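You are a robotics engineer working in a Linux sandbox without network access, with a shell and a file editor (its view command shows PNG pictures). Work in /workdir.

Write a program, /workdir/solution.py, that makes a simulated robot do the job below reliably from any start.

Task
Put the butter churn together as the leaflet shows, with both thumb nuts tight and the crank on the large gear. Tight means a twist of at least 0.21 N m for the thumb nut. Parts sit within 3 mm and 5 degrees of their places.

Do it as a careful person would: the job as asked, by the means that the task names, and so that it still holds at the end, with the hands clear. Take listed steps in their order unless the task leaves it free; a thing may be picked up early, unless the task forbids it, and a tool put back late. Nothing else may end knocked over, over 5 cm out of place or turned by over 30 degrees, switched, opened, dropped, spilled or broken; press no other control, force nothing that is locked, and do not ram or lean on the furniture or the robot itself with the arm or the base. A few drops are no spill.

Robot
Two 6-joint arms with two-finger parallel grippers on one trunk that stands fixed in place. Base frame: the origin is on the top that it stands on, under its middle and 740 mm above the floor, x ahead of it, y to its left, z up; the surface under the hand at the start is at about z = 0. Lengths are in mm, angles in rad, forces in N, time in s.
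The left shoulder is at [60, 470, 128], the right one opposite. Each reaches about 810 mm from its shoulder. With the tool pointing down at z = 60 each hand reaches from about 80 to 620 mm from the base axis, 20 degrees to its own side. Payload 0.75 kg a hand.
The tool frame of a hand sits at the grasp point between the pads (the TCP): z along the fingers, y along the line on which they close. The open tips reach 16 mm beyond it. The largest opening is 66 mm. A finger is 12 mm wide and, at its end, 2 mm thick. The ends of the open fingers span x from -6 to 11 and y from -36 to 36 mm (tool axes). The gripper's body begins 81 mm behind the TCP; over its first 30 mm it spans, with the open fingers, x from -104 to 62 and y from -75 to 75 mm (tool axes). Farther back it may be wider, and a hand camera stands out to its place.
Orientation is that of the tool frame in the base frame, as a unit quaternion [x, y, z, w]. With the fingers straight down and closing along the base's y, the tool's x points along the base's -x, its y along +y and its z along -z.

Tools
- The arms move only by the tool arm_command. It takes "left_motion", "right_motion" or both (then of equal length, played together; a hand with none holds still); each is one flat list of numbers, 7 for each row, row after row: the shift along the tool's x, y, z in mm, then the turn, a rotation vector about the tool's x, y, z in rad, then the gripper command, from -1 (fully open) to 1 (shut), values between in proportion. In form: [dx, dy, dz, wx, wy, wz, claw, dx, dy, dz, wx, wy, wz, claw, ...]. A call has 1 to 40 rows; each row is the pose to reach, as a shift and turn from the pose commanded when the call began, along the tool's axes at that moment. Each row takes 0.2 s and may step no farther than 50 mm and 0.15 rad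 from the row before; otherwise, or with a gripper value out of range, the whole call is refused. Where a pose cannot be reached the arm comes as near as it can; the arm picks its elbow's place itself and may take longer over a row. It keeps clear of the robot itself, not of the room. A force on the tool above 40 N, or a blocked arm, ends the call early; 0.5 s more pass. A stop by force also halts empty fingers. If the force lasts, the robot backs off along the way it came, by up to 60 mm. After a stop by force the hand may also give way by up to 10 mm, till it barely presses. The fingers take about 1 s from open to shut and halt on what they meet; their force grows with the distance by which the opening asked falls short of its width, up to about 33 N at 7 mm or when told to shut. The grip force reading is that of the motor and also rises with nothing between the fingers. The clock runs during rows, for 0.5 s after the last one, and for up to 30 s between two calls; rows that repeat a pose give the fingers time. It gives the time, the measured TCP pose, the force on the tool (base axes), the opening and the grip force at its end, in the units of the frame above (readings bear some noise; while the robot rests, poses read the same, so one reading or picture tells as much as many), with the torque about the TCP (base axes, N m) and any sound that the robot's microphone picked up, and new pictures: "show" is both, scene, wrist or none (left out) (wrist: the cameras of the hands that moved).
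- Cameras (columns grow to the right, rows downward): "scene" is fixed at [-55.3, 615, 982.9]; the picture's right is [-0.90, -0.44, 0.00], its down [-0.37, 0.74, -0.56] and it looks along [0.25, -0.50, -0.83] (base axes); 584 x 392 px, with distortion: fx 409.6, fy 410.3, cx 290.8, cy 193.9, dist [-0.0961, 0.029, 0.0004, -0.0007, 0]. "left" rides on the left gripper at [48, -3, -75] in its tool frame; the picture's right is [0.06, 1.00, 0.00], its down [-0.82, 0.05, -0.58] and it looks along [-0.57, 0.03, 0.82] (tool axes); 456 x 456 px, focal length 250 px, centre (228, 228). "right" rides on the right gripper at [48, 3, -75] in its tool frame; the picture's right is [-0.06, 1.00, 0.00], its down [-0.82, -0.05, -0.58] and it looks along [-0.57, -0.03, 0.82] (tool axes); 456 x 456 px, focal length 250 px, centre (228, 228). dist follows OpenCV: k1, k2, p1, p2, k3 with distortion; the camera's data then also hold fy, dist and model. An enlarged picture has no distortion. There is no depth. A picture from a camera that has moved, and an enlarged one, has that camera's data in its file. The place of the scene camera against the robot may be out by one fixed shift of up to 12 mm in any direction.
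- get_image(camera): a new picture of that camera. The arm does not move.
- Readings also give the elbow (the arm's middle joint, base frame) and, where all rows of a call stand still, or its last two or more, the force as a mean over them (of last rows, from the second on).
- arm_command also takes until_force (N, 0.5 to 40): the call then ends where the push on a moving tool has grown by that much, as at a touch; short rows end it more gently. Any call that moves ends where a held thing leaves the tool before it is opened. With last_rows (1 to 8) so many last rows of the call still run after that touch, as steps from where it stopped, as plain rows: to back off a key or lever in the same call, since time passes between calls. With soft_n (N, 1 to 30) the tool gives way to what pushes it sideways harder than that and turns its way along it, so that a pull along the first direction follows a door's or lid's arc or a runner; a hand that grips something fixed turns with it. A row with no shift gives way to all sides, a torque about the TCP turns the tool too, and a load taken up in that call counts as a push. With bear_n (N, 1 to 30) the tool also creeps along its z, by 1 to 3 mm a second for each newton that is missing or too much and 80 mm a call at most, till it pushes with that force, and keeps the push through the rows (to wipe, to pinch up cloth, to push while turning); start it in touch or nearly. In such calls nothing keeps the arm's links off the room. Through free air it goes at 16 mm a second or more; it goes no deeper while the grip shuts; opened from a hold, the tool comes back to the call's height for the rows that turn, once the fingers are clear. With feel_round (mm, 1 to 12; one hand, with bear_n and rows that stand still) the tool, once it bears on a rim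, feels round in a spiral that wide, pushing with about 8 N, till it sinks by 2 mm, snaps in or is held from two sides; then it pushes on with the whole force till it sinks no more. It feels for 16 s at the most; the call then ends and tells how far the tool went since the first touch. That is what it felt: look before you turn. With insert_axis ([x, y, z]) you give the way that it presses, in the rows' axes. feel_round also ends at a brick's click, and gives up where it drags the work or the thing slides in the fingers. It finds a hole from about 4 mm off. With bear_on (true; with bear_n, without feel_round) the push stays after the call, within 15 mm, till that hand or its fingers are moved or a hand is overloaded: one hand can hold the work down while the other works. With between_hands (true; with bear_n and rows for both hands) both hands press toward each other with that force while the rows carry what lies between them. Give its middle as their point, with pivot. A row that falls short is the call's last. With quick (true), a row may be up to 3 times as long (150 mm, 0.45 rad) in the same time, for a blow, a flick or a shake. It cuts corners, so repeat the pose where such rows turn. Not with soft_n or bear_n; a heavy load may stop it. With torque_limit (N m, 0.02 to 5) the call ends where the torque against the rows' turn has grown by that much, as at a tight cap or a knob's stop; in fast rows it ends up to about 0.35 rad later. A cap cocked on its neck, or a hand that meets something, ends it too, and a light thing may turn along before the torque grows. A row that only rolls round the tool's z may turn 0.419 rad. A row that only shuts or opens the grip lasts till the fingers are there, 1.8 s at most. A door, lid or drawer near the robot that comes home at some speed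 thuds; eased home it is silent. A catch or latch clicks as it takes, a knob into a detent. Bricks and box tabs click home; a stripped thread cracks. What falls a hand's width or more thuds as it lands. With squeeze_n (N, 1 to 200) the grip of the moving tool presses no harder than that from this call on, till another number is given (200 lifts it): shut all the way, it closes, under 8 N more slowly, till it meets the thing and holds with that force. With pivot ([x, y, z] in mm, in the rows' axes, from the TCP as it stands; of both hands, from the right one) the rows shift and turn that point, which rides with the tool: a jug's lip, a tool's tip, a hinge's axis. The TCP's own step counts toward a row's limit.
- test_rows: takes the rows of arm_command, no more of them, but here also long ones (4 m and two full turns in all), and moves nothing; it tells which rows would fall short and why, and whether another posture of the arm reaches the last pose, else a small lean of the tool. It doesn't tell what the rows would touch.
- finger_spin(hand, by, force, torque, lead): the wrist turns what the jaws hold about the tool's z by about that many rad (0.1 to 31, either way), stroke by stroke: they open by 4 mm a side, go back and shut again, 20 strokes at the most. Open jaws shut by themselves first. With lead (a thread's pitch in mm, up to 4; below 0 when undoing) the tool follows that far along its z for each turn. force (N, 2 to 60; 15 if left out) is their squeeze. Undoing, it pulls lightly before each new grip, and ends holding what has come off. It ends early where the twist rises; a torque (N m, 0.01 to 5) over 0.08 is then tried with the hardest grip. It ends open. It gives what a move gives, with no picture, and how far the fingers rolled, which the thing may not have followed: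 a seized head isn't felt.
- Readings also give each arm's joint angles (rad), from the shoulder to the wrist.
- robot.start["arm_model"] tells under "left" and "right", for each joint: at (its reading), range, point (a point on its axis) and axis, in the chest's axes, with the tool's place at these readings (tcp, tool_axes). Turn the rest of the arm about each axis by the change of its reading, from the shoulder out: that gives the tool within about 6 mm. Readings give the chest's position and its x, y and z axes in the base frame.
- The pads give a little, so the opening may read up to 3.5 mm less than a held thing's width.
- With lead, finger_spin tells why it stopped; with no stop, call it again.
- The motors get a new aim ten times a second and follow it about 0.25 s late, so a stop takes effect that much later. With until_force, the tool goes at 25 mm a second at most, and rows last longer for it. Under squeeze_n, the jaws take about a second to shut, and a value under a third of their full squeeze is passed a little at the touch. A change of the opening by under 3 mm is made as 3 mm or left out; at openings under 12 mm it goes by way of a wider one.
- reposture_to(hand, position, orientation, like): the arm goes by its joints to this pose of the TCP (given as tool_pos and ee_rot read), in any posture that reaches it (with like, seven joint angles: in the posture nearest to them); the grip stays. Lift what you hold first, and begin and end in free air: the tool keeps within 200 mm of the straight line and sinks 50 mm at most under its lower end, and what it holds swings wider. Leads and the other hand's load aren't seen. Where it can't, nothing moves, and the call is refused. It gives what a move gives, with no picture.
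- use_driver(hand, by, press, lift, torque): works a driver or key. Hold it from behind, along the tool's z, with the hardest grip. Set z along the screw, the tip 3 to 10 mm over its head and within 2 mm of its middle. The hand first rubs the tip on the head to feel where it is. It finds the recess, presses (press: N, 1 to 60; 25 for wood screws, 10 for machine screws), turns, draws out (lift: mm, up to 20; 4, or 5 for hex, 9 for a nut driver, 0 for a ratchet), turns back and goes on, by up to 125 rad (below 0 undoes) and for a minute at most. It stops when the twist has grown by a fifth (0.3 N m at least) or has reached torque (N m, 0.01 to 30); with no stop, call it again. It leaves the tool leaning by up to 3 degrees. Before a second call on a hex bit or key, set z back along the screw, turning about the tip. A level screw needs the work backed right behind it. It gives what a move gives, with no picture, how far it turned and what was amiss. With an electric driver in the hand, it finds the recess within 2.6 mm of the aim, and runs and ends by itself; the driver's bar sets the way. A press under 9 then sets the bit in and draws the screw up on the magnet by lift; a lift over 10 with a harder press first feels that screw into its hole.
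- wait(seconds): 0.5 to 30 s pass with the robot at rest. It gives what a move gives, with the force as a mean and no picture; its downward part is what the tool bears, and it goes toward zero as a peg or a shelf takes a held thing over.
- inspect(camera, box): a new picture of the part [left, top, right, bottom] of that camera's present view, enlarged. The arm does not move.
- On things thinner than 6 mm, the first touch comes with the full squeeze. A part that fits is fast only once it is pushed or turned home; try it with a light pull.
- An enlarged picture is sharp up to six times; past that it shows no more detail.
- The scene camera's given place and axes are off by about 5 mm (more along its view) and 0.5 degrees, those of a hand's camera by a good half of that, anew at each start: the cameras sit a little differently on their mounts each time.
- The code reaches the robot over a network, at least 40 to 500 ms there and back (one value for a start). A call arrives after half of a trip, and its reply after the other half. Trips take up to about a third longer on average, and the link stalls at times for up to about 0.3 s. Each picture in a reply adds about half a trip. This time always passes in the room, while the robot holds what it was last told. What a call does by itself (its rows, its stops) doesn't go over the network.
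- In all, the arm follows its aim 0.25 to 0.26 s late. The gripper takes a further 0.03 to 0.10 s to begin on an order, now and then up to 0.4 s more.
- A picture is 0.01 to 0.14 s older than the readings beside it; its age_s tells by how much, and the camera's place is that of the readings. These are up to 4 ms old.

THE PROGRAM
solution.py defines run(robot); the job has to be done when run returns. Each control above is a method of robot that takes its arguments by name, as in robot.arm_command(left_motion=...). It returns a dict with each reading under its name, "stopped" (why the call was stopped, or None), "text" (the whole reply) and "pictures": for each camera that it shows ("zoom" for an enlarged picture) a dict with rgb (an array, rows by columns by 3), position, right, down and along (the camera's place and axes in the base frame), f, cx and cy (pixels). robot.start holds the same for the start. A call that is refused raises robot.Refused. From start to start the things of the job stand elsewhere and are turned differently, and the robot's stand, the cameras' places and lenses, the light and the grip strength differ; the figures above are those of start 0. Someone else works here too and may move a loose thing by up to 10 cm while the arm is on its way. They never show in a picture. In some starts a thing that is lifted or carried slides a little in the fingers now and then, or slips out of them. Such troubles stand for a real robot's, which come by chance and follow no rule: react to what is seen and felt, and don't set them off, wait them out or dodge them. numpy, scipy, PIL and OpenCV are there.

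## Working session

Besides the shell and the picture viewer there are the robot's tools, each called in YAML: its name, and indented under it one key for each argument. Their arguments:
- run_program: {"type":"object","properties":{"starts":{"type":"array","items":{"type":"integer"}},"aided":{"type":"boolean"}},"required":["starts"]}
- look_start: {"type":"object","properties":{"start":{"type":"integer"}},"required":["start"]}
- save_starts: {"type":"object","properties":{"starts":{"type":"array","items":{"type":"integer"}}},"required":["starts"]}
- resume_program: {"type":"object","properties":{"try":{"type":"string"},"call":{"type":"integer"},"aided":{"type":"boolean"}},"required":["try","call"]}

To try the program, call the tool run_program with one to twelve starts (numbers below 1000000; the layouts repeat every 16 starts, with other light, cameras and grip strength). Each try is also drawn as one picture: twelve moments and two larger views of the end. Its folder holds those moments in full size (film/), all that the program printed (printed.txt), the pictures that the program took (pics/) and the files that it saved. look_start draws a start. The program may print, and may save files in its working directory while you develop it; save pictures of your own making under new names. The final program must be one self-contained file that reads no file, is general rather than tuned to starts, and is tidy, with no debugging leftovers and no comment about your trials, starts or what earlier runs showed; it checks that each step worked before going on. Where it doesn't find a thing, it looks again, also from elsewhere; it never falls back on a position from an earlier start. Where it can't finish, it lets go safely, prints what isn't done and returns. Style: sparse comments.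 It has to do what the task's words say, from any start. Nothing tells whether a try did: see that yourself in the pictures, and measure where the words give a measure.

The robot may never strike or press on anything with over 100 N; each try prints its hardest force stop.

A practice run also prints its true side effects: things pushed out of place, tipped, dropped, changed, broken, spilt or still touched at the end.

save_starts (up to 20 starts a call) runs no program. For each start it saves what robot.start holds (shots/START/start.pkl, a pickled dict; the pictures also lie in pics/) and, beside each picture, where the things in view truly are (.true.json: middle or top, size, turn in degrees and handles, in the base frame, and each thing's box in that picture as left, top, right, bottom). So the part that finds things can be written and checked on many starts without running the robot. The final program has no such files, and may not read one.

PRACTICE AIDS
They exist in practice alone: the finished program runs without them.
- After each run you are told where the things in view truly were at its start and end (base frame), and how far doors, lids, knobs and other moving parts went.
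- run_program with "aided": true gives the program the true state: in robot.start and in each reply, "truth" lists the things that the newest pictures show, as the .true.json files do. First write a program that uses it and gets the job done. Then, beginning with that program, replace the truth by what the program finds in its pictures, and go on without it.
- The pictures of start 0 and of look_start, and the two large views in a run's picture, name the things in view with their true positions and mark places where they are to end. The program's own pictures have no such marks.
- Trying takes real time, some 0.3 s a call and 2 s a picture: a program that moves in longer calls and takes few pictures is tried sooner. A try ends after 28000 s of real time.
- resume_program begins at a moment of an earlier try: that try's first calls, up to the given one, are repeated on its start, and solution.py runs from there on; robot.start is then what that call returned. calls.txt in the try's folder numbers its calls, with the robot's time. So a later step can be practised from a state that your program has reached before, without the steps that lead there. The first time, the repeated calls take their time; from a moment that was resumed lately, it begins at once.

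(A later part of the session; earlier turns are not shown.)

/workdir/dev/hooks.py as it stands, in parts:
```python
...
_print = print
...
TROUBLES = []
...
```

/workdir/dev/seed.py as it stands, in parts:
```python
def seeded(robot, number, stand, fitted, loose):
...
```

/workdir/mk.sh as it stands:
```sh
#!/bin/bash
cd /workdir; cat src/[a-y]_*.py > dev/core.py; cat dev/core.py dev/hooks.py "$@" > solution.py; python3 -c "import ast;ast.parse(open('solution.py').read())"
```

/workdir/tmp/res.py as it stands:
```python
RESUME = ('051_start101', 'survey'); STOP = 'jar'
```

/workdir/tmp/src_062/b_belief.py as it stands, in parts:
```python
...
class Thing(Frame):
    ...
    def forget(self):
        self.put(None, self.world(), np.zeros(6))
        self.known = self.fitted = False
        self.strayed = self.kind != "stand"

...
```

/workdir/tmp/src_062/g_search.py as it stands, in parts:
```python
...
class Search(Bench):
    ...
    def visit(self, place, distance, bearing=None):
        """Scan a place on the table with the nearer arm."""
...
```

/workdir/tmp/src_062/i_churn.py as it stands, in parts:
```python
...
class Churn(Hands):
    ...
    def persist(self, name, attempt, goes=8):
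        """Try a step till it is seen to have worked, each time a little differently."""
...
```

run_program:
  starts: [129,130,131,132,133,134,135,136,137,138,139,140]

```text
start 129: the program ran to its end; ended at 1301 s after 698 calls; force stops 0; side effects: none; picture: runs/063_start129/film.png
truly, at the start (base frame, mm): churn stand middle [262.0, 250.0, 82.0], turned 104.0 degrees; churn jar middle [347.0, 545.0, 64.0], turned 178.0 degrees; churn dasher middle [221.0, 639.0, 77.0], turned -75.0 degrees; churn lid middle [382.0, -124.0, 22.0], turned -91.0 degrees; small gear middle [290.0, -108.0, 14.0], turned -91.0 degrees; large gear middle [274.0, -30.0, 22.0], turned 89.0 degrees; churn crank middle [124.0, -154.0, 22.0], turned 165.0 degrees; thumb nut middle [247.0, 501.0, 12.0], turned -59.0 degrees; thumb nut middle [294.0, -188.0, 12.0], turned 89.0 degrees; napkin middle [276.0, -384.0, 18.0], its own corners [[254.0, -385.0, 1.0], [208.0, -457.0, 1.0], [303.0, -386.0, 1.0], [311.0, -260.0, 3.0]], 23% lying open; teal prep tray middle [290.0, 595.0, 6.0], turned -75.0 degrees; churn leaflet middle [563.0, 230.0, 133.0], turned -90.0 degrees; grey prep tray middle [320.0, -123.0, 6.0], turned -91.0 degrees
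truly, at the end (base frame, mm): churn stand middle [256.0, 251.0, 82.0], turned 104.0 degrees; churn jar middle [255.0, 250.0, 76.0], turned 118.0 degrees; churn dasher middle [256.0, 251.0, 95.0], turned -136.0 degrees; churn lid middle [256.0, 251.0, 148.0], turned -76.0 degrees; small gear middle [256.0, 251.0, 158.0], turned 44.0 degrees; large gear middle [296.0, 260.0, 166.0], turned 123.0 degrees; churn crank middle [310.0, 238.0, 191.0], turned -57.0 degrees; thumb nut middle [236.0, 333.0, 155.0], turned -126.0 degrees; thumb nut middle [276.0, 168.0, 155.0], turned -167.0 degrees; napkin middle [276.0, -384.0, 18.0], its own corners [[254.0, -385.0, 1.0], [208.0, -457.0, 1.0], [303.0, -386.0, 1.0], [311.0, -260.0, 3.0]], 23% lying open; teal prep tray middle [290.0, 595.0, 6.0], turned -75.0 degrees
Could not yet put on the small gear: the small gear is not where it was
Could not yet put on the small gear: the right arm was stopped: stopped in row 6 (right hand): the held thing left the tool; the commanded pose is now the measured one
The churn is assembled.

start 130: the program ran to its end; ended at 1195 s after 602 calls; force stops 0; side effects: none; picture: runs/063_start130/film.png
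truly, at the start (base frame, mm): churn stand middle [319.0, 0.0, 82.0], turned 30.0 degrees; churn jar middle [382.0, 262.0, 64.0], turned -106.0 degrees; churn dasher middle [296.0, 413.0, 77.0], turned 55.0 degrees; churn lid middle [430.0, -290.0, 22.0], turned -90.0 degrees; small gear middle [338.0, -275.0, 14.0], turned -90.0 degrees; large gear middle [283.0, -201.0, 22.0], turned -26.0 degrees; churn crank middle [164.0, -254.0, 22.0], turned 84.0 degrees; thumb nut middle [470.0, 382.0, 12.0], turned 5.0 degrees; thumb nut middle [335.0, -397.0, 12.0], turned 103.0 degrees; grey prep tray middle [368.0, -290.0, 6.0], turned -90.0 degrees; churn leaflet middle [613.0, 30.0, 133.0], turned -90.0 degrees; teal prep tray middle [344.0, 330.0, 6.0], turned -106.0 degrees; napkin middle [326.0, -584.0, 18.0], its own corners [[304.0, -585.0, 1.0], [259.0, -657.0, 1.0], [353.0, -586.0, 1.0], [361.0, -460.0, 3.0]], 23% lying open
truly, at the end (base frame, mm): churn stand middle [319.0, 11.0, 82.0], turned 36.0 degrees; churn jar middle [318.0, 12.0, 76.0], turned -148.0 degrees; churn dasher middle [319.0, 11.0, 95.0], turned 21.0 degrees; churn lid middle [319.0, 10.0, 148.0], turned -144.0 degrees; small gear middle [152.0, -395.0, 10.0], turned 48.0 degrees; large gear middle [283.0, -201.0, 22.0], turned -26.0 degrees; churn crank middle [164.0, -254.0, 22.0], turned 84.0 degrees; thumb nut middle [388.0, 61.0, 155.0], turned -136.0 degrees; thumb nut middle [250.0, -39.0, 155.0], turned -61.0 degrees; napkin middle [326.0, -584.0, 18.0], its own corners [[304.0, -585.0, 1.0], [259.0, -657.0, 1.0], [353.0, -586.0, 1.0], [361.0, -460.0, 3.0]], 23% lying open; teal prep tray middle [344.0, 330.0, 6.0], turned -106.0 degrees; grey prep tray middle [368.0, -290.0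, 6.0], turned -90.0 degrees
Could not yet put the dasher in the jar: the dasher is not where it was
Could not yet put on the small gear: the right arm was stopped: stopped in row 7 (right hand): the held thing left the tool; the commanded pose is now the measured one
Could not yet put on the small gear: the right arm was stopped: out of reach
Could not yet put on the small gear: the right arm was stopped: out of reach
Could not yet put on the small gear: the right arm was stopped: out of reach
Could not yet put on the small gear: the right arm was stopped: out of reach
Could not yet put on the small gear: the right arm was stopped: out of reach
Could not yet put on the small gear: the right arm was stopped: out of reach
Could not yet put on the small gear: the right arm was stopped: out of reach
Stopped, as no try worked. Not done: put on the small gear; put on the large gear; put on the crank.

start 131: the program ran to its end; ended at 1099 s after 609 calls; force stops 0; side effects: none; picture: runs/063_start131/film.png
truly, at the start (base frame, mm): churn stand middle [299.0, 57.0, 82.0], turned 95.0 degrees; churn jar middle [305.0, 278.0, 64.0], turned -149.0 degrees; churn dasher middle [237.0, 405.0, 77.0], turned -86.0 degrees; churn lid middle [380.0, -290.0, 22.0], turned -90.0 degrees; small gear middle [288.0, -300.0, 14.0], turned -13.0 degrees; large gear middle [248.0, -215.0, 22.0], turned -90.0 degrees; churn crank middle [134.0, -249.0, 22.0], turned 136.0 degrees; thumb nut middle [380.0, 411.0, 12.0], turned -132.0 degrees; thumb nut middle [293.0, -355.0, 12.0], turned 90.0 degrees; grey prep tray middle [318.0, -290.0, 6.0], turned -90.0 degrees; churn leaflet middle [559.0, 22.0, 133.0], turned -90.0 degrees; teal prep tray middle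 [296.0, 348.0, 6.0], turned -86.0 degrees; napkin middle [276.0, -584.0, 18.0], its own corners [[254.0, -585.0, 1.0], [208.0, -657.0, 1.0], [303.0, -586.0, 1.0], [311.0, -460.0, 3.0]], 23% lying open
truly, at the end (base frame, mm): churn stand middle [301.0, 54.0, 82.0], turned 93.0 degrees; churn jar middle [302.0, 53.0, 76.0], turned -141.0 degrees; churn dasher middle [301.0, 53.0, 95.0], turned -146.0 degrees; churn lid middle [301.0, 53.0, 148.0], turned -87.0 degrees; small gear middle [301.0, 54.0, 158.0], turned -146.0 degrees; large gear middle [341.0, 55.0, 166.0], turned -166.0 degrees; churn crank middle [347.0, 29.0, 191.0], turned -76.0 degrees; thumb nut middle [296.0, 138.0, 155.0], turned 151.0 degrees; thumb nut middle [306.0, -31.0, 155.0], turned 104.0 degrees; napkin middle [276.0, -584.0, 18.0], its own corners [[254.0, -585.0, 1.0], [208.0, -657.0, 1.0], [303.0, -586.0, 1.0], [311.0, -460.0, 3.0]], 23% lying open; teal prep tray middle [296.0, 348.0, 6.0], turned -86.0 degrees; grey prep tray middle [318.0, -290.0, 6.0], turned -90.0 degrees
Could not yet put on the crank: the right arm was stopped: stopped in row 7 (right hand): the held thing left the tool; the commanded pose is now the measured one
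The churn is assembled.

start 132: the program ran to its end; ended at 1099 s after 636 calls; force stops 0; side effects: none; picture: runs/063_start132/film.png
truly, at the start (base frame, mm): churn stand middle [348.0, -51.0, 82.0], turned 172.0 degrees; churn jar middle [389.0, 273.0, 64.0], turned -77.0 degrees; churn dasher middle [302.0, 406.0, 77.0], turned -164.0 degrees; churn lid middle [428.0, -329.0, 22.0], turned -92.0 degrees; small gear middle [336.0, -310.0, 14.0], turned -92.0 degrees; large gear middle [299.0, -249.0, 22.0], turned -92.0 degrees; churn crank middle [152.0, -343.0, 22.0], turned 56.0 degrees; thumb nut middle [404.0, 409.0, 12.0], turned 8.0 degrees; thumb nut middle [329.0, -371.0, 12.0], turned -169.0 degrees; teal prep tray middle [371.0, 342.0, 6.0], turned -85.0 degrees; grey prep tray middle [366.0, -327.0, 6.0], turned -92.0 degrees
truly, at the end (base frame, mm): churn stand middle [345.0, -68.0, 82.0], turned 165.0 degrees; churn jar middle [345.0, -69.0, 76.0], turned -172.0 degrees; churn dasher middle [345.0, -68.0, 95.0], turned 57.0 degrees; churn lid middle [344.0, -68.0, 148.0], turned 165.0 degrees; small gear middle [345.0, -68.0, 158.0], turned -35.0 degrees; large gear middle [334.0, -108.0, 166.0], turned -46.0 degrees; churn crank middle [315.0, -89.0, 191.0], turned 134.0 degrees; thumb nut middle [263.0, -45.0, 155.0], turned 26.0 degrees; thumb nut middle [427.0, -90.0, 155.0], turned -137.0 degrees; napkin middle [326.0, -634.0, 18.0], its own corners [[304.0, -635.0, 1.0], [258.0, -707.0, 1.0], [353.0, -636.0, 1.0], [361.0, -510.0, 3.0]], 23% lying open; teal prep tray middle [371.0, 342.0, 6.0], turned -85.0 degrees; grey prep tray middle [366.0, -327.0, 6.0], turned -92.0 degrees
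The churn is assembled.

start 133: the program ran to its end; ended at 1241 s after 632 calls; force stops 0; side effects: none; picture: runs/063_start133/film.png
truly, at the start (base frame, mm): churn stand middle [311.0, -128.0, 82.0], turned -25.0 degrees; churn jar middle [449.0, 235.0, 64.0], turned -87.0 degrees; churn dasher middle [361.0, 368.0, 77.0], turned 127.0 degrees; churn lid middle [435.0, -381.0, 22.0], turned -91.0 degrees; small gear middle [343.0, -364.0, 14.0], turned -91.0 degrees; large gear middle [305.0, -304.0, 22.0], turned -91.0 degrees; churn crank middle [153.0, -357.0, 22.0], turned -81.0 degrees; thumb nut middle [359.0, 260.0, 12.0], turned 61.0 degrees; thumb nut middle [347.0, -444.0, 12.0], turned 89.0 degrees; teal prep tray middle [392.0, 287.0, 6.0], turned -87.0 degrees; grey prep tray middle [373.0, -380.0, 6.0], turned -91.0 degrees
truly, at the end (base frame, mm): churn stand middle [310.0, -132.0, 82.0], turned -25.0 degrees; churn jar middle [309.0, -131.0, 76.0], turned -88.0 degrees; churn dasher middle [310.0, -130.0, 95.0], turned 79.0 degrees; churn lid middle [310.0, -131.0, 148.0], turned 155.0 degrees; small gear middle [311.0, -130.0, 158.0], turned -12.0 degrees; large gear middle [293.0, -167.0, 166.0], turned -39.0 degrees; churn crank middle [273.0, -151.0, 191.0], turned 141.0 degrees; thumb nut middle [233.0, -96.0, 155.0], turned -94.0 degrees; thumb nut middle [387.0, -168.0, 155.0], turned 105.0 degrees; grey prep tray middle [373.0, -380.0, 6.0], turned -91.0 degrees; napkin middle [326.0, -684.0, 18.0], its own corners [[304.0, -685.0, 1.0], [259.0, -757.0, 1.0], [353.0, -686.0, 1.0], [361.0, -560.0, 3.0]], 23% lying open; teal prep tray middle [392.0, 287.0, 6.0], turned -87.0 degrees
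Could not yet put the dasher in the jar: the dasher is not where it was
Could not yet put on the first thumb nut: the right arm was stopped: stopped in row 7 (right hand): the held thing left the tool; the commanded pose is now the measured one
The churn is assembled.

start 134: the program ran to its end; ended at 1486 s after 766 calls; force stops 0; side effects: none; picture: runs/063_start134/film.png
truly, at the start (base frame, mm): churn stand middle [283.0, 36.0, 82.0], turned 136.0 degrees; churn jar middle [356.0, 330.0, 64.0], turned -96.0 degrees; churn dasher middle [236.0, 457.0, 77.0], turned -8.0 degrees; churn lid middle [380.0, -256.0, 22.0], turned -88.0 degrees; small gear middle [292.0, -260.0, 14.0], turned 13.0 degrees; large gear middle [261.0, -171.0, 22.0], turned -115.0 degrees; churn crank middle [235.0, -312.0, 26.0], turned -88.0 degrees; thumb nut middle [403.0, 439.0, 12.0], turned 169.0 degrees; thumb nut middle [282.0, -338.0, 12.0], turned -179.0 degrees; napkin middle [276.0, -584.0, 18.0], its own corners [[254.0, -585.0, 1.0], [208.0, -657.0, 1.0], [303.0, -586.0, 1.0], [311.0, -460.0, 3.0]], 23% lying open; churn leaflet middle [563.0, 30.0, 133.0], turned -90.0 degrees; grey prep tray middle [318.0, -259.0, 6.0], turned -88.0 degrees; teal prep tray middle [307.0, 390.0, 6.0], turned -96.0 degrees
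truly, at the end (base frame, mm): churn stand middle [281.0, 25.0, 82.0], turned 130.0 degrees; churn jar middle [280.0, 25.0, 76.0], turned -124.0 degrees; churn dasher middle [281.0, 25.0, 95.0], turned -81.0 degrees; churn lid middle [281.0, 26.0, 148.0], turned -50.0 degrees; small gear middle [281.0, 25.0, 158.0], turned 5.0 degrees; large gear middle [312.0, 52.0, 166.0], turned -62.0 degrees; churn crank middle [289.0, 40.0, 191.0], turned -152.0 degrees; thumb nut middle [226.0, 90.0, 155.0], turned 155.0 degrees; thumb nut middle [335.0, -39.0, 155.0], turned 142.0 degrees; napkin middle [276.0, -584.0, 18.0], its own corners [[254.0, -585.0, 1.0], [208.0, -657.0, 1.0], [303.0, -586.0, 1.0], [311.0, -460.0, 3.0]], 23% lying open; teal prep tray middle [307.0, 390.0, 6.0], turned -96.0 degrees; grey prep tray middle [318.0, -259.0, 6.0], turned -88.0 degrees
Could not yet put on the first thumb nut: the right arm was stopped: stopped in row 7 (right hand): the held thing left the tool; the commanded pose is now the measured one
Could not yet tighten the first thumb nut: the stand is not where it was
Could not yet put on the large gear: the large gear cannot reach its place in this grip
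The churn is assembled.

start 135: the program ran to its end; ended at 1114 s after 685 calls; force stops 0; side effects: none; picture: runs/063_start135/film.png
truly, at the start (base frame, mm): churn stand middle [293.0, 128.0, 82.0], turned 177.0 degrees; churn jar middle [239.0, 361.0, 64.0], turned 170.0 degrees; churn dasher middle [371.0, 382.0, 77.0], turned -45.0 degrees; churn lid middle [382.0, -249.0, 22.0], turned -92.0 degrees; small gear middle [290.0, -231.0, 14.0], turned -92.0 degrees; large gear middle [285.0, -158.0, 22.0], turned 174.0 degrees; churn crank middle [218.0, -200.0, 26.0], turned -104.0 degrees; thumb nut middle [281.0, 485.0, 12.0], turned 60.0 degrees; thumb nut middle [292.0, -311.0, 12.0], turned 88.0 degrees; grey prep tray middle [320.0, -247.0, 6.0], turned -92.0 degrees; churn leaflet middle [563.0, 80.0, 133.0], turned -90.0 degrees; teal prep tray middle [310.0, 422.0, 6.0], turned -97.0 degrees
truly, at the end (base frame, mm): churn stand middle [293.0, 135.0, 82.0], turned 178.0 degrees; churn jar middle [292.0, 134.0, 76.0], turned 164.0 degrees; churn dasher middle [294.0, 135.0, 95.0], turned -48.0 degrees; churn lid middle [293.0, 135.0, 148.0], turned 178.0 degrees; small gear middle [294.0, 134.0, 158.0], turned -139.0 degrees; large gear middle [292.0, 95.0, 166.0], turned 117.0 degrees; churn crank middle [304.0, 71.0, 191.0], turned -63.0 degrees; thumb nut middle [208.0, 138.0, 155.0], turned -36.0 degrees; thumb nut middle [378.0, 131.0, 155.0], turned 38.0 degrees; napkin middle [276.0, -534.0, 18.0], its own corners [[254.0, -535.0, 1.0], [208.0, -607.0, 1.0], [303.0, -536.0, 1.0], [311.0, -410.0, 3.0]], 23% lying open; teal prep tray middle [310.0, 422.0, 6.0], turned -97.0 degrees; grey prep tray middle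 [319.0, -247.0, 6.0], turned -92.0 degrees
The churn is assembled.

start 136: the program ran to its end; ended at 1094 s after 632 calls; force stops 0; side effects: none; picture: runs/063_start136/film.png
truly, at the start (base frame, mm): churn stand middle [408.0, -64.0, 82.0], turned -76.0 degrees; churn jar middle [406.0, 306.0, 64.0], turned -65.0 degrees; churn dasher middle [249.0, 379.0, 77.0], turned -85.0 degrees; churn lid middle [430.0, -340.0, 22.0], turned -90.0 degrees; small gear middle [334.0, -398.0, 14.0], turned 14.0 degrees; large gear middle [298.0, -265.0, 22.0], turned -90.0 degrees; churn crank middle [277.0, -402.0, 26.0], turned 81.0 degrees; thumb nut middle [307.0, 277.0, 12.0], turned 42.0 degrees; thumb nut middle [343.0, -448.0, 12.0], turned 106.0 degrees; teal prep tray middle [333.0, 333.0, 6.0], turned -65.0 degrees; grey prep tray middle [368.0, -340.0, 6.0], turned -90.0 degrees
truly, at the end (base frame, mm): churn stand middle [397.0, -45.0, 82.0], turned -72.0 degrees; churn jar middle [397.0, -45.0, 76.0], turned -171.0 degrees; churn dasher middle [397.0, -45.0, 95.0], turned 137.0 degrees; churn lid middle [397.0, -45.0, 148.0], turned -72.0 degrees; small gear middle [397.0, -45.0, 158.0], turned 46.0 degrees; large gear middle [436.0, -32.0, 166.0], turned -19.0 degrees; churn crank middle [427.0, -57.0, 191.0], turned -109.0 degrees; thumb nut middle [370.0, 36.0, 155.0], turned 33.0 degrees; thumb nut middle [424.0, -126.0, 155.0], turned 47.0 degrees; napkin middle [326.0, -634.0, 18.0], its own corners [[304.0, -635.0, 1.0], [258.0, -707.0, 1.0], [353.0, -636.0, 1.0], [361.0, -510.0, 3.0]], 23% lying open; teal prep tray middle [333.0, 333.0, 6.0], turned -65.0 degrees; grey prep tray middle [368.0, -340.0,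 6.0], turned -90.0 degrees
Could not yet put on the large gear: the large gear is not where it was
The churn is assembled.

start 137: the program ran to its end; ended at 1068 s after 607 calls; force stops 0; side effects: none; picture: runs/063_start137/film.png
truly, at the start (base frame, mm): churn stand middle [358.0, 29.0, 82.0], turned 40.0 degrees; churn jar middle [428.0, 288.0, 64.0], turned -91.0 degrees; churn dasher middle [407.0, 419.0, 77.0], turned -148.0 degrees; churn lid middle [430.0, -340.0, 22.0], turned -90.0 degrees; small gear middle [338.0, -325.0, 14.0], turned -90.0 degrees; large gear middle [278.0, -257.0, 22.0], turned 103.0 degrees; churn crank middle [196.0, -346.0, 22.0], turned -73.0 degrees; thumb nut middle [342.0, 319.0, 12.0], turned -111.0 degrees; thumb nut middle [338.0, -390.0, 12.0], turned -174.0 degrees; grey prep tray middle [368.0, -340.0, 6.0], turned -90.0 degrees; churn leaflet middle [613.0, -20.0, 133.0], turned -90.0 degrees; teal prep tray middle [373.0, 344.0, 6.0], turned -91.0 degrees; napkin middle [326.0, -634.0, 18.0], its own corners [[304.0, -635.0, 1.0], [258.0, -707.0, 1.0], [353.0, -636.0, 1.0], [361.0, -510.0, 3.0]], 23% lying open
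truly, at the end (base frame, mm): churn stand middle [359.0, 30.0, 82.0], turned 43.0 degrees; churn jar middle [359.0, 29.0, 76.0], turned -139.0 degrees; churn dasher middle [360.0, 30.0, 95.0], turned 131.0 degrees; churn lid middle [359.0, 29.0, 148.0], turned -137.0 degrees; small gear middle [359.0, 29.0, 158.0], turned -139.0 degrees; large gear middle [386.0, -1.0, 166.0], turned 134.0 degrees; churn crank middle [405.0, 17.0, 191.0], turned 44.0 degrees; thumb nut middle [422.0, 87.0, 155.0], turned -140.0 degrees; thumb nut middle [297.0, -28.0, 155.0], turned -157.0 degrees; napkin middle [326.0, -634.0, 18.0], its own corners [[304.0, -635.0, 1.0], [258.0, -707.0, 1.0], [353.0, -636.0, 1.0], [361.0, -510.0, 3.0]], 23% lying open; teal prep tray middle [373.0, 344.0, 6.0], turned -91.0 degrees; grey prep tray middle [368.0, -340.0, 6.0], turned -90.0 degrees
Could not yet put on the large gear: the right arm was stopped: stopped in row 7 (right hand): the held thing left the tool; the commanded pose is now the measured one
The churn is assembled.

start 138: the program ran to its end; ended at 1109 s after 633 calls; force stops 0; side effects: none; picture: runs/063_start138/film.png
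truly, at the start (base frame, mm): churn stand middle [416.0, -23.0, 82.0], turned 97.0 degrees; churn jar middle [423.0, 295.0, 64.0], turned -90.0 degrees; churn dasher middle [292.0, 358.0, 77.0], turned -19.0 degrees; churn lid middle [432.0, -292.0, 22.0], turned -89.0 degrees; small gear middle [339.0, -278.0, 14.0], turned -89.0 degrees; large gear middle [298.0, -219.0, 22.0], turned -89.0 degrees; churn crank middle [185.0, -251.0, 22.0], turned 100.0 degrees; thumb nut middle [473.0, 403.0, 12.0], turned 160.0 degrees; thumb nut middle [345.0, -358.0, 12.0], turned 91.0 degrees; grey prep tray middle [370.0, -293.0, 6.0], turned -89.0 degrees; teal prep tray middle [368.0, 350.0, 6.0], turned -90.0 degrees; churn leaflet middle [613.0, 30.0, 133.0], turned -90.0 degrees
truly, at the end (base frame, mm): churn stand middle [415.0, -25.0, 82.0], turned 97.0 degrees; churn jar middle [415.0, -26.0, 76.0], turned -169.0 degrees; churn dasher middle [415.0, -26.0, 95.0], turned -133.0 degrees; churn lid middle [414.0, -25.0, 148.0], turned -84.0 degrees; small gear middle [415.0, -25.0, 158.0], turned -44.0 degrees; large gear middle [455.0, -21.0, 166.0], turned -12.0 degrees; churn crank middle [449.0, -47.0, 191.0], turned -102.0 degrees; thumb nut middle [405.0, 60.0, 155.0], turned 48.0 degrees; thumb nut middle [425.0, -109.0, 155.0], turned 78.0 degrees; napkin middle [326.0, -584.0, 18.0], its own corners [[304.0, -585.0, 1.0], [259.0, -657.0, 1.0], [353.0, -586.0, 1.0], [361.0, -460.0, 3.0]], 23% lying open; teal prep tray middle [368.0, 350.0, 6.0], turned -90.0 degrees; grey prep tray middle [370.0, -293.0, 6.0], turned -89.0 degrees
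The churn is assembled.

start 139: the program ran to its end; ended at 1154 s after 608 calls; force stops 0; side effects: none; picture: runs/063_start139/film.png
truly, at the start (base frame, mm): churn stand middle [415.0, -12.0, 82.0], turned 87.0 degrees; churn jar middle [407.0, 275.0, 64.0], turned -77.0 degrees; churn dasher middle [255.0, 376.0, 77.0], turned -179.0 degrees; churn lid middle [432.0, -349.0, 22.0], turned -92.0 degrees; small gear middle [337.0, -344.0, 14.0], turned 126.0 degrees; large gear middle [302.0, -270.0, 22.0], turned -92.0 degrees; churn crank middle [106.0, -318.0, 22.0], turned 127.0 degrees; thumb nut middle [393.0, 358.0, 12.0], turned -145.0 degrees; thumb nut middle [343.0, -412.0, 12.0], turned 88.0 degrees; grey prep tray middle [370.0, -347.0, 6.0], turned -92.0 degrees; teal prep tray middle [341.0, 316.0, 6.0], turned -77.0 degrees; napkin middle [326.0, -634.0, 18.0], its own corners [[304.0, -635.0, 1.0], [259.0, -707.0, 1.0], [353.0, -636.0, 1.0], [361.0, -510.0, 3.0]], 23% lying open
truly, at the end (base frame, mm): churn stand middle [408.0, -12.0, 82.0], turned 88.0 degrees; churn jar middle [407.0, -11.0, 76.0], turned -125.0 degrees; churn dasher middle [409.0, -11.0, 95.0], turned 61.0 degrees; churn lid middle [409.0, -11.0, 148.0], turned -92.0 degrees; small gear middle [409.0, -11.0, 158.0], turned -115.0 degrees; large gear middle [449.0, -13.0, 166.0], turned -160.0 degrees; churn crank middle [425.0, -22.0, 191.0], turned -160.0 degrees; thumb nut middle [411.0, 73.0, 155.0], turned -140.0 degrees; thumb nut middle [405.0, -97.0, 155.0], turned -2.0 degrees; napkin middle [326.0, -634.0, 18.0], its own corners [[304.0, -635.0, 1.0], [259.0, -707.0, 1.0], [353.0, -636.0, 1.0], [361.0, -510.0, 3.0]],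 23% lying open; grey prep tray middle [370.0, -347.0, 6.0], turned -92.0 degrees; teal prep tray middle [341.0, 316.0, 6.0], turned -77.0 degrees
The churn is assembled.

start 140: the program ran to its end; ended at 1102 s after 672 calls; force stops 0; side effects: none; picture: runs/063_start140/film.png
truly, at the start (base frame, mm): churn stand middle [344.0, 42.0, 82.0], turned -53.0 degrees; churn jar middle [426.0, 279.0, 64.0], turned -86.0 degrees; churn dasher middle [295.0, 329.0, 77.0], turned -30.0 degrees; churn lid middle [427.0, -305.0, 22.0], turned -94.0 degrees; small gear middle [338.0, -313.0, 14.0], turned -92.0 degrees; large gear middle [303.0, -239.0, 22.0], turned -124.0 degrees; churn crank middle [195.0, -326.0, 22.0], turned -25.0 degrees; thumb nut middle [448.0, 399.0, 12.0], turned 116.0 degrees; thumb nut middle [336.0, -363.0, 12.0], turned 86.0 degrees; grey prep tray middle [366.0, -300.0, 6.0], turned -94.0 degrees; napkin middle [326.0, -584.0, 18.0], its own corners [[304.0, -585.0, 1.0], [259.0, -657.0, 1.0], [353.0, -586.0, 1.0], [361.0, -460.0, 3.0]], 23% lying open; teal prep tray middle [367.0, 329.0, 6.0], turned -86.0 degrees
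truly, at the end (base frame, mm): churn stand middle [336.0, 26.0, 82.0], turned -62.0 degrees; churn jar middle [336.0, 25.0, 76.0], turned -108.0 degrees; churn dasher middle [336.0, 26.0, 95.0], turned -62.0 degrees; churn lid middle [336.0, 25.0, 148.0], turned -62.0 degrees; small gear middle [336.0, 26.0, 158.0], turned -152.0 degrees; large gear middle [372.0, 45.0, 166.0], turned -175.0 degrees; churn crank middle [375.0, 19.0, 191.0], turned -85.0 degrees; thumb nut middle [295.0, 101.0, 155.0], turned 116.0 degrees; thumb nut middle [376.0, -49.0, 155.0], turned 39.0 degrees; napkin middle [326.0, -584.0, 18.0], its own corners [[304.0, -585.0, 1.0], [259.0, -657.0, 1.0], [353.0, -586.0, 1.0], [361.0, -460.0, 3.0]], 23% lying open; teal prep tray middle [367.0, 329.0, 6.0], turned -86.0 degrees; grey prep tray middle [366.0, -300.0, 6.0], turned -94.0 degrees
Could not yet put the lid on: the lid cannot reach its place in this grip
The churn is assembled.
```

```bash
cd /workdir; cp solution.py tmp/final_063.py; ls runs/063_start130 | head; wc -l runs/063_start130/calls.txt; tail -60 runs/063_start130/calls.txt | cut -c1-260; cat dev/seed.py; cat tmp/t110.py; cat res.sh
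```

```text
calls.txt
film
film.png
pics
printed.txt
solution.py
602 runs/063_start130/calls.txt
543 1051.3 s inspect
544 1068.7 s arm_command
545 1070.0 s arm_command
546 1070.3 s get_image
547 1071.1 s inspect
548 1073.8 s arm_command
549 1078.5 s arm_command
550 1079.6 s arm_command
551 1081.9 s arm_command
552 1086.8 s arm_command
553 1088.1 s arm_command
554 1088.5 s get_image
555 1089.3 s inspect
556 1091.5 s arm_command
557 1096.3 s arm_command
558 1097.4 s arm_command
559 1099.7 s arm_command
560 1104.5 s arm_command
561 1105.8 s arm_command
562 1106.2 s get_image
563 1106.9 s inspect
564 1109.1 s arm_command
565 1113.9 s arm_command
566 1115.0 s arm_command
567 1117.2 s arm_command
568 1122.1 s arm_command
569 1123.4 s arm_command
570 1123.8 s get_image
571 1124.6 s inspect
572 1126.8 s arm_command
573 1131.5 s arm_command
574 1132.6 s arm_command
575 1134.9 s arm_command
576 1139.8 s arm_command
577 1141.5 s arm_command
578 1141.9 s get_image
579 1142.7 s inspect
580 1144.9 s arm_command
581 1149.7 s arm_command
582 1150.8 s arm_command
583 1153.0 s arm_command
584 1157.9 s arm_command
585 1159.2 s arm_command
586 1159.5 s get_image
587 1160.4 s inspect
588 1162.5 s arm_command
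589 1167.4 s arm_command
590 1168.4 s arm_command
591 1170.7 s arm_command
592 1175.6 s arm_command
593 1176.9 s arm_command
594 1177.2 s get_image
595 1178.0 s inspect
596 1180.1 s arm_command
597 1184.9 s arm_command
598 1186.0 s arm_command
599 1188.3 s arm_command
600 1192.0 s arm_command
601 1193.3 s arm_command
602 1194.4 s reposture_to
def seeded(robot, number, stand, fitted, loose):
    now = robot.start; r = Logged(robot); r.start = _pk.load(open('/workdir/shots/%d/start.pkl' % number, 'rb'))
    B = Churn(r); r.start = now
    for a in B.arms:
        a.read(now); a.sag = -a.DROOP * a.linkage.levers(a.tool.q); a.command = a.tool.q + a.sag; a.zero()
    B.stand.put(None, flat(*stand[:2], 0, stand[2] * DEG), spread(2, .1, .03, 1)); B.stand.known = True
    for t, (x, y, z, yaw) in fitted(B):
        t.put(B.stand, inv(B.stand.world()) @ flat(x, y, z, yaw * DEG), spread(1, .5, .5, 1)); t.known = t.fitted = True
    for t, (x, y, z, yaw) in loose(B):
        t.put(None, flat(x, y, z, yaw * DEG), spread(2, 1, .5, 1)); t.known = True
    return B
def go(robot):
    B = seeded(robot, 110, (334, 75, -148), lambda B: [(B.jar, (335, 76, 16, 0)), (B.dasher, (334, 74, 22, 92)), (B.lid, (334, 74, B.LID_Z, -148)), (B.nuts[0], (262, 30, B.NUT_DOWN, 57))],
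        lambda B: [(B.small, (338, -225, 4, -90)), (B.large, (298, -165, 4, -90)), (B.crank, (167, -242, 0, -48)), (B.things[9], (340, 394, 0, -100)), (B.things[10], (368, -240, 0, -90)), (B.nuts[1], (254, 180, 0, 0))])
    B.posts.sort(key=lambda x: apply(B.stand.world(), (x, 0, 0))[1])
    B.visit((330, 170), 450); B.nuts[1].forget()
    B.persist('nut', partial(B.fit_nut, 1)); _print('DONE', TROUBLES)
#!/bin/bash
# res.sh run checkpoint [stop] : build a resuming solution and print the call number
cd /workdir; echo "RESUME = ('$1', '$2'); STOP = '$3'" > tmp/res.py; ./mk.sh dev/main.py tmp/res.py $4; grep "CHECKPOINT $2 " runs/$1/log.txt
```

View /workdir/runs/063_start130/film.png

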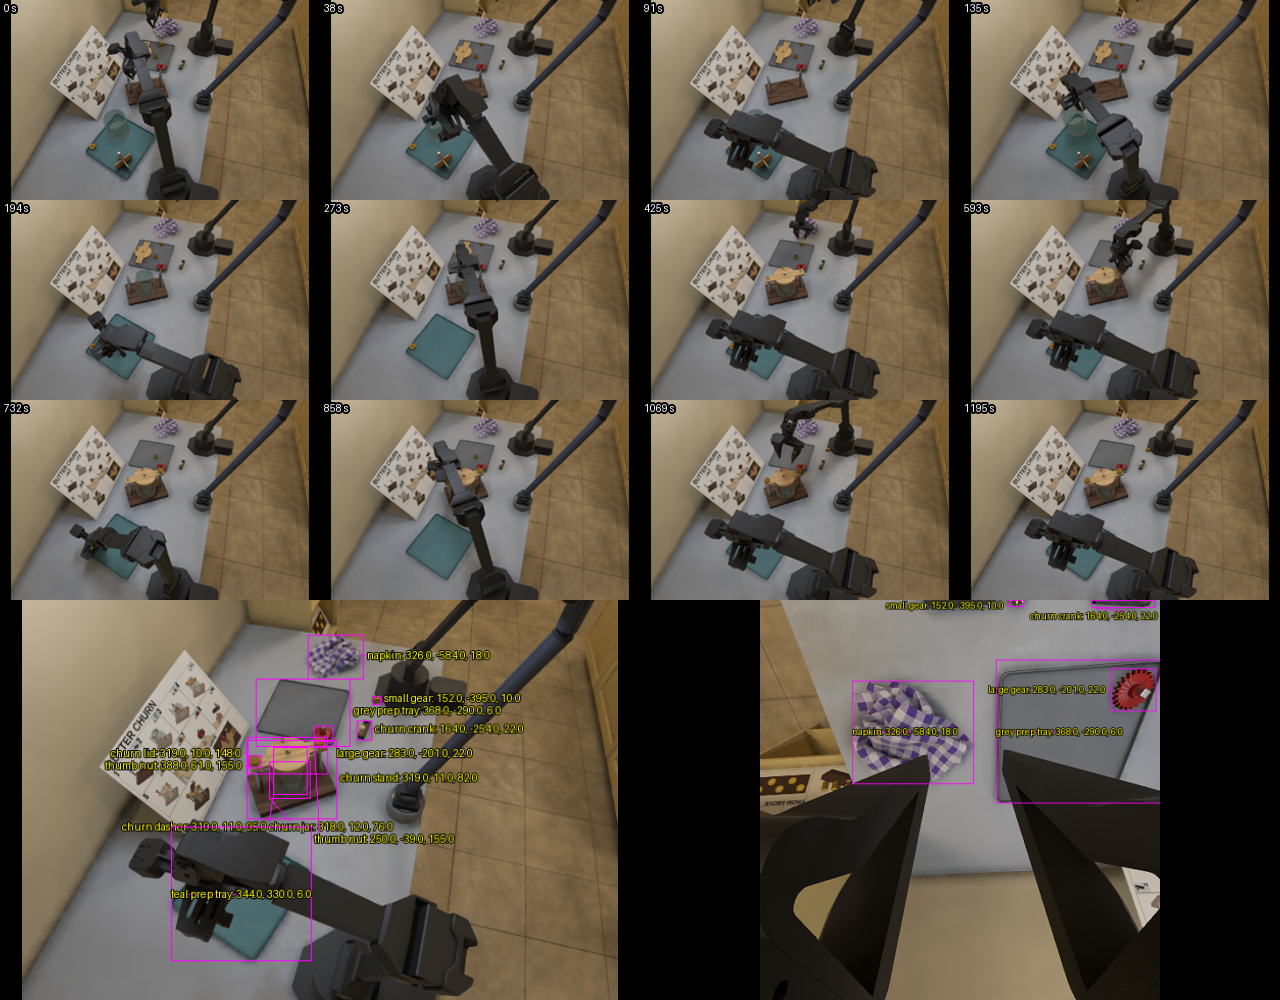

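```bash
cd /workdir; cat dev/hooks.py; cat dev/main.py; sed -n 500,546p runs/063_start130/calls.txt | tr '\n' ';'; ls shots | tr '\n' ' '
```

```text
# ================= dev hooks
import pickle as _pk, time as _tm, os as _os
_print = print
_log = [None]
def print(*a, **k):
    if _log[0] is None: _log[0] = open('log.txt', 'w', buffering=1)
    _print(*a, file=_log[0], **k)
np.set_printoptions(precision=2, suppress=True, linewidth=170)
NAMES={'churn stand':'stand','churn jar':'jar','churn dasher':'dasher','churn lid':'lid','small gear':'small gear','large gear':'large gear','churn crank':'crank','thumb nut':'nut','grey prep tray':'tray','teal prep tray':'tray'}
class Logged:
    def __init__(s, robot, n=0):
        s.r = robot; s.start = robot.start; s.Refused = robot.Refused; s.n = n; s.truth = {}; s.note(robot.start); s.last = robot.start
    def note(s, o):
        for t in o.get('truth') or []:
            if t['name'] in NAMES:
                key = t['name'] + (str(t['centre'][1] > 100) if t['name'] == 'thumb nut' else '')
                s.truth[key] = t
    def __getattr__(s, name):
        f = getattr(s.r, name)
        def g(**kw):
            s.n += 1
            out = f(**kw); s.note(out); s.last = out
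            if out.get('stopped'): print('  !! STOP', s.n, out['stopped'])
            extra = [l for l in out['text'].split('\n') if not l.startswith(('clock', 'left_', 'right_', 'chest', 'left joints', 'right joints', 'truth')) and 'times; it has' not in l]
            if extra and name not in ('get_image', 'inspect'): print('  >>', s.n, name, ' | '.join(extra)[:500])
            return out
        return g
    def __getstate__(s): return {}
    def __setstate__(s, d): pass
def P6(T):
    if T[2, 2] < 0.8: return '(%.1f %.1f %.1f | TILT %.0f toward %.0f)' % (*T[:3, 3], tilt_of(T) / DEG, np.arctan2(T[1, 2], T[0, 2]) / DEG)
    return '(%.1f %.1f %.1f | %.1f %.1f yaw %.1f)' % (*T[:3, 3], *np.degrees(T[:2, 2]), np.degrees(yaw_of(T)))
DRAW = True
_cnt = [0]
_match0 = Bench.match
def _match(self, arm, view, thing, tries):
    m = _match0(self, arm, view, thing, tries)
    if len(m.edges) >= 30:
        d = step_of(inv(m.guess) @ m.T)
        print('    %d see %s %s f%d n%d q%.2f m%.2f' % (self.robot.n, arm.side[0], thing.kind, view.f, len(m.edges), m.quality, m.crown), d[:3], np.degrees(d[3:]))
        overlay(self, view, m)
        DUMP.append((thing.kind, m.T, m.quality, view.f, int(view.rgb.sum()), self.robot.n, arm.side, thing.parent is arm.tool, thing.fitted, m.edges))
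    return m
DUMP = []
def overlay(self, view, m):
    if not hasattr(view, 'ov'): view.ov = cv2.resize(view.rgb, None, fx=2, fy=2, interpolation=cv2.INTER_CUBIC); view.n = self.robot.n
    for u in view.pixels(apply(m.T, m.edges[:, :3])):
        cv2.circle(view.ov, (int(u[0] * 32 + 8), int(u[1] * 32 + 8)), 14, (0, 255, 0) if m.quality > .55 else (255, 0, 255), -1, cv2.LINE_AA, 4)
    cv2.imwrite('ov%04d.jpg' % view.n, view.ov[..., ::-1], [1, 88])
Bench.match = _match
import sys as _sys, types as _ty
def _module():
    m = _ty.ModuleType('churn'); _sys.modules['churn'] = m
    for k, v in list(globals().items()):
        if isinstance(v, type) and v.__module__ in (__name__, 'churn'): v.__module__ = 'churn'; setattr(m, k, v)
def checkpoint(obj, name):
    _module(); _pk.dump(MOVES, open('moves.pkl', 'wb'))
    _pk.dump((obj, obj.robot.n), open('ck_%s.pkl' % name, 'wb')); print('== CHECKPOINT', name, 'call', obj.robot.n)
def restore(robot, path):
    _module()
    obj, n = _pk.load(open(path, 'rb')); r = Logged(robot, n); obj.robot = r
    for a in obj.arms: a.robot = r; a.__dict__.setdefault('friction', np.ones(6)); a.__dict__.setdefault('easy_bend', 0.0)
    for t in obj.things: t.shape = SHAPES[t.kind]; t.__dict__.setdefault('strayed', False)
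    return obj
def seed_truth(B):
    for key, t in B.robot.truth.items():
        if key in B.seeded: continue
        th = next(x for x in B.things if x.kind == NAMES[t['name']] and not x.known); B.seeded[key] = th
        z = 4 if th.kind not in ('stand', 'tray') and t['foot_top_z'][0] > 2 else 0
        big = th.kind in ('stand', 'tray')
        th.put(None, flat(*t['centre'][:2], z, t['yaw'] * DEG), spread(1, .1 if big else .5, .03 if big else .5, 1)); th.known = True
MOVES = []
_follow0 = Arm.follow
def _follow(self, path, pace=28.0, learn=True):
    q0, c0, s0 = self.tool.q.copy(), self.command.copy(), self.sag.copy()
    r = _follow0(self, path, pace, learn)
    MOVES.append((self.side, self.robot.n, q0, c0, s0, np.array(path[-1]), self.command.copy(), self.tool.q.copy(), learn, self.held.kind if self.held else None, self.friction.copy(), self.reply[self.side + '_force'], self.reply[self.side + '_torque']))
    if VERBOSE: print('      %d want' % self.robot.n, ((path[-1] - q0) * 1000).round(0), 'miss', ((self.tool.q - path[-1]) * 1000).round(1), 'e', ((self.command - self.tool.q) * 1000).round(0))
    return r
VERBOSE = False
Arm.follow = _follow
_dip0 = Hands.dip
def _dip(self, arm, seat, yaw, height):
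    o = self.offset(arm, seat, yaw); r = _dip0(self, arm, seat, yaw, height); n = self.offset(arm, seat, yaw)
    print('    %d dip to %.1f from' % (self.robot.n, height), o * (1, 1, 1, 57.3), 'got', n * (1, 1, 1, 57.3), )
    return r
Hands.dip = _dip
_trial0 = Search.trial
def _trial(self, arm, view, thing, T, slack, *a):
    m = _trial0(self, arm, view, thing, T, slack, *a)
    if TRIES and view.f > 260 and (slack > 1 and m.quality > .45): print('      %d try %s f%d n%d q%.2f c%.2f' % (self.robot.n, thing.kind, view.f, len(m.edges), m.quality, m.crown), P6(arm.camera.world() @ m.T))
    return m
Search.trial = _trial
_twin0 = Search.best_twin
def _twin(self, arm, view, thing, T):
    m = _twin0(self, arm, view, thing, T)
    if TRIES: print('      %d twin %s q%.2f c%.2f' % (self.robot.n, thing.kind, m.quality, m.crown), P6(arm.camera.world() @ m.T))
    return m
Search.best_twin = _twin
_spot0 = Search.spot
def _spot(self, arm, view, thing):
    r = _spot0(self, arm, view, thing)
    if r: print('  %d FOUND %s' % (self.robot.n, thing.kind), P6(thing.world()))
    return r
Search.spot = _spot
def errors(B):
    out = []
    for t in B.things:
        tr = [x for x in B.robot.truth.values() if NAMES[x['name']] == t.kind]
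        if not t.known or not tr: out.append('%s %s' % (t.kind, 'MISSING' if not t.known else '?')); continue
        W = t.world(); x = min(tr, key=lambda x: norm(W[:2, 3] - x['centre'][:2]))
        out.append('%s %.0f/%.0f' % (t.kind[:5], norm(W[:2, 3] - x['centre'][:2]), wrap(yaw_of(W) / DEG - x['yaw'], t.shape.period / DEG or 1)))
    return ' '.join(out)
TROUBLES = []
_tinit = Trouble.__init__
def _ti(self, *a):
    _tinit(self, *a); TROUBLES.append(a[0][:60]); print('  ## TROUBLE', *a)
Trouble.__init__ = _ti
def trace(cls, name, fmt):
    f = getattr(cls, name)
    def g(self, *a, **k):
        r = f(self, *a, **k); print('  [%s] %d' % (name, self.robot.n), fmt(self, r, *a)); return r
    setattr(cls, name, g)
trace(Hands, 'plan', lambda s, r, arm, part, *a: '%s %s cost %.1f' % (arm.side, part.kind, r[0]) + (' lean %.0f yaw %.0f' % (180 - tilt_of(r[2]) / DEG, yaw_of(part.world() @ r[2] @ pose(R=rot_y(PI))) / DEG) if r[1] else ''))
trace(Hands, 'seize', lambda s, r, arm, part, hold, grasp: 'w %.1f gf %.1f' % (arm.width, arm.reply[arm.side + '_grip_force']) + ' off %s' % (step_of(inv(part.world() @ grasp) @ arm.tool.world()) * (1, 1, 1, 57, 57, 57)))
trace(Hands, 'gauge', lambda s, r, arm: '%s w %.1f in hand %s' % (r, arm.width, P6(inv(arm.held.local) @ pose(R=rot_y(PI)))))
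trace(Hands, 'lower', lambda s, r, arm, seat, yaw: P6(seat.misfit(arm.held.world())))
trace(Hands, 'approach', lambda s, r, arm, seat: P6(seat.misfit(arm.held.world())) + ' want yaw %.0f' % (r / DEG))
trace(Churn, 'sits', lambda s, r, arm, part, seat: '%s %s %s' % (part.kind, r, P6(seat.misfit(part.world()))))
trace(Churn, 'tighten', lambda s, r, arm: 'peak %.2f w %.1f' % (r, arm.width))
trace(Hands, 'scrub', lambda s, r, arm, seat, yaw, h, rad: 'r %.1f %s' % (rad, s.offset(arm, seat, yaw) * (1, 1, 1, 57.3)))
TRIES = False
_examine0 = Search.examine
def _examine(self, arm, zoom, thing, guesses):
    m = _examine0(self, arm, zoom, thing, guesses); overlay(self, zoom, m)
    print('    %d examine %s f%d n%d q%.2f' % (self.robot.n, thing.kind, zoom.f, len(m.edges), m.quality), P6(arm.camera.world() @ m.T))
    if thing.strayed: _pk.dump((self, arm.side, zoom.rgb, zoom.f, zoom.centre, self.things.index(thing), guesses), open('ex%04d.pkl' % self.robot.n, 'wb')) if _module() is None else 0
    return m
Search.examine = _examine
_route0 = Room.route
def _route(self, goal):
    t0 = _tm.process_time()
    try:
        r = _route0(self, goal)
    except Trouble:
        _module(); _pk.dump((self, goal), open('route%04d.pkl' % self.arm.robot.n, 'wb')); raise
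    if _tm.process_time() - t0 > 3: print('  slow route %.1f s' % (_tm.process_time() - t0), len(r)); _module(); _pk.dump((self, goal), open('slow%04d.pkl' % self.arm.robot.n, 'wb'))
    return r
Room.route = _route
RESUME = None
KEYS = 'survey jar dasher lid reach0 nut0 screw0 reach1 nut1 screw1 smallgear largegear crank'.split()
def run(robot):
    try:
        go(robot)
    except Exception:
        import traceback; print(traceback.format_exc()); _print('FAILED', TROUBLES, traceback.format_exc()[-300:])
        _pk.dump(DUMP, open('matches.pkl', 'wb'))
def go(robot):
    if RESUME:
        B = restore(robot, '/workdir/runs/%s/ck_%s.pkl' % RESUME); skip = RESUME[1]
    else:
        B = Churn(Logged(robot)); skip = None
    for key, (name, step) in zip(KEYS, B.steps()):
        if skip:
            if key == skip: skip = None
            continue
        print('=== STEP', name, B.robot.n)
        B.persist(name, step)
        checkpoint(B, key)
        if key == globals().get('STOP'): return
    B.persist('withdraw', B.withdraw, 4)
    _print('DONE', B.robot.n, 'calls, clock', B.robot.last['clock'], 'troubles', TROUBLES)
500 973.3 s arm_command;501 975.0 s arm_command;502 975.4 s inspect;503 977.7 s arm_command;504 979.2 s arm_command;505 980.7 s arm_command;506 982.2 s arm_command;507 983.7 s arm_command;508 985.0 s arm_command;509 986.3 s arm_command;510 987.4 s arm_command;511 989.0 s arm_command;512 991.5 s arm_command;513 992.6 s reposture_to;514 998.0 s arm_command;515 999.7 s arm_command;516 1005.1 s arm_command;517 1006.4 s arm_command;518 1006.8 s get_image;519 1007.6 s inspect;520 1010.1 s arm_command;521 1014.0 s arm_command;522 1015.3 s arm_command;523 1015.7 s get_image;524 1017.0 s inspect;525 1020.5 s arm_command;526 1021.8 s arm_command;527 1023.1 s arm_command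;528 1023.5 s inspect;529 1025.5 s arm_command;530 1026.8 s arm_command;531 1027.9 s arm_command;532 1029.8 s arm_command;533 1032.1 s arm_command;534 1032.4 s inspect;535 1036.2 s arm_command;536 1037.3 s arm_command;537 1039.0 s arm_command;538 1041.3 s arm_command;539 1044.4 s arm_command;540 1045.7 s arm_command;541 1047.8 s arm_command;542 1048.2 s get_image;543 1051.3 s inspect;544 1068.7 s arm_command;545 1070.0 s arm_command;546 1070.3 s get_image;0 1 10 11 110 12 13 14 15 16 17 18 19 2 20 21 22 23 24 25 26 27 28 29 3 30 31 32 33 34 35 4 5 6 7 8 9 
```

save_starts:
  starts: [130,134]

```text
shots/130: start.pkl, pics/000_scene.true.json, pics/000_right.true.json, pics/000_left.true.json
shots/134: start.pkl, pics/000_scene.true.json, pics/000_right.true.json, pics/000_left.true.json
```

```bash
cd /workdir; cat > tmp/t130.py <<'E'
def go(robot):
    B = seeded(robot, 130, (319, 11, 36), lambda B: [(B.jar, (318, 12, 16, 0)), (B.dasher, (319, 11, 22, 21)), (B.lid, (319, 10, B.LID_Z, -144)), (B.nuts[0], (250, -39, B.NUT_DOWN, -61)), (B.nuts[1], (388, 61, B.NUT_DOWN, -136))],
        lambda B: [(B.small, (300, -300, 4, -90)), (B.large, (283, -201, 4, -26)), (B.crank, (164, -254, 0, 84)), (B.things[9], (344, 330, 0, -106)), (B.things[10], (368, -290, 0, -90))])
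    B.visit((330, -170), 450); B.small.forget()
    B.persist('small', partial(B.fit, B.small, B.small_seat), globals().get('GOES', 2)); _print('DONE', TROUBLES)
E
./mk.sh dev/main.py dev/seed.py tmp/t130.py
```

```text
(no output)
```

resume_program:
  try: "063_start130"
  call: 541

```text
start 130: the program ran to its end; ended at 1124 s after 27 calls; force stops 0; side effects: none; picture: runs/065_start130/film.png
truly, at the start (base frame, mm): churn stand middle [319.0, 0.0, 82.0], turned 30.0 degrees; churn jar middle [382.0, 262.0, 64.0], turned -106.0 degrees; churn dasher middle [296.0, 413.0, 77.0], turned 55.0 degrees; churn lid middle [430.0, -290.0, 22.0], turned -90.0 degrees; small gear middle [338.0, -275.0, 14.0], turned -90.0 degrees; large gear middle [283.0, -201.0, 22.0], turned -26.0 degrees; churn crank middle [164.0, -254.0, 22.0], turned 84.0 degrees; thumb nut middle [470.0, 382.0, 12.0], turned 5.0 degrees; thumb nut middle [335.0, -397.0, 12.0], turned 103.0 degrees; grey prep tray middle [368.0, -290.0, 6.0], turned -90.0 degrees; churn leaflet middle [613.0, 30.0, 133.0], turned -90.0 degrees; teal prep tray middle [344.0, 330.0, 6.0], turned -106.0 degrees; napkin middle [326.0, -584.0, 18.0], its own corners [[304.0, -585.0, 1.0], [259.0, -657.0, 1.0], [353.0, -586.0, 1.0], [361.0, -460.0, 3.0]], 23% lying open
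truly, at the end (base frame, mm): churn stand middle [319.0, 11.0, 82.0], turned 36.0 degrees; churn jar middle [318.0, 12.0, 76.0], turned -148.0 degrees; churn dasher middle [319.0, 11.0, 95.0], turned 21.0 degrees; churn lid middle [319.0, 10.0, 148.0], turned -144.0 degrees; small gear middle [152.0, -395.0, 10.0], turned 48.0 degrees; large gear middle [283.0, -201.0, 22.0], turned -26.0 degrees; churn crank middle [164.0, -254.0, 22.0], turned 84.0 degrees; thumb nut middle [388.0, 61.0, 155.0], turned -136.0 degrees; thumb nut middle [250.0, -39.0, 155.0], turned -61.0 degrees; grey prep tray middle [368.0, -290.0, 6.0], turned -90.0 degrees; napkin middle [326.0, -584.0, 18.0], its own corners [[304.0, -585.0, 1.0], [259.0, -657.0, 1.0], [353.0, -586.0, 1.0], [361.0, -460.0, 3.0]], 23% lying open; teal prep tray middle [344.0, 330.0, 6.0], turned -106.0 degrees
FAILED ['the right arm was stopped: out of reach', 'the right arm was stopped: out of reach'] B.persist('small', partial(B.fit, B.small, B.small_seat), globals().get('GOES', 2)); _print('DONE', TROUBLES)
    ~~~~~~~~~^^^^^^^^^^^^^^^^^^^^^^^^^^^^^^^^^^^^^^^^^^^^^^^^^^^^^^^^^^^^^^^^^^^^^^^^^^
  File "solution.py", line 2068, in persist
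    raise Halt("no try worked")
churn.Halt: no try worked
```

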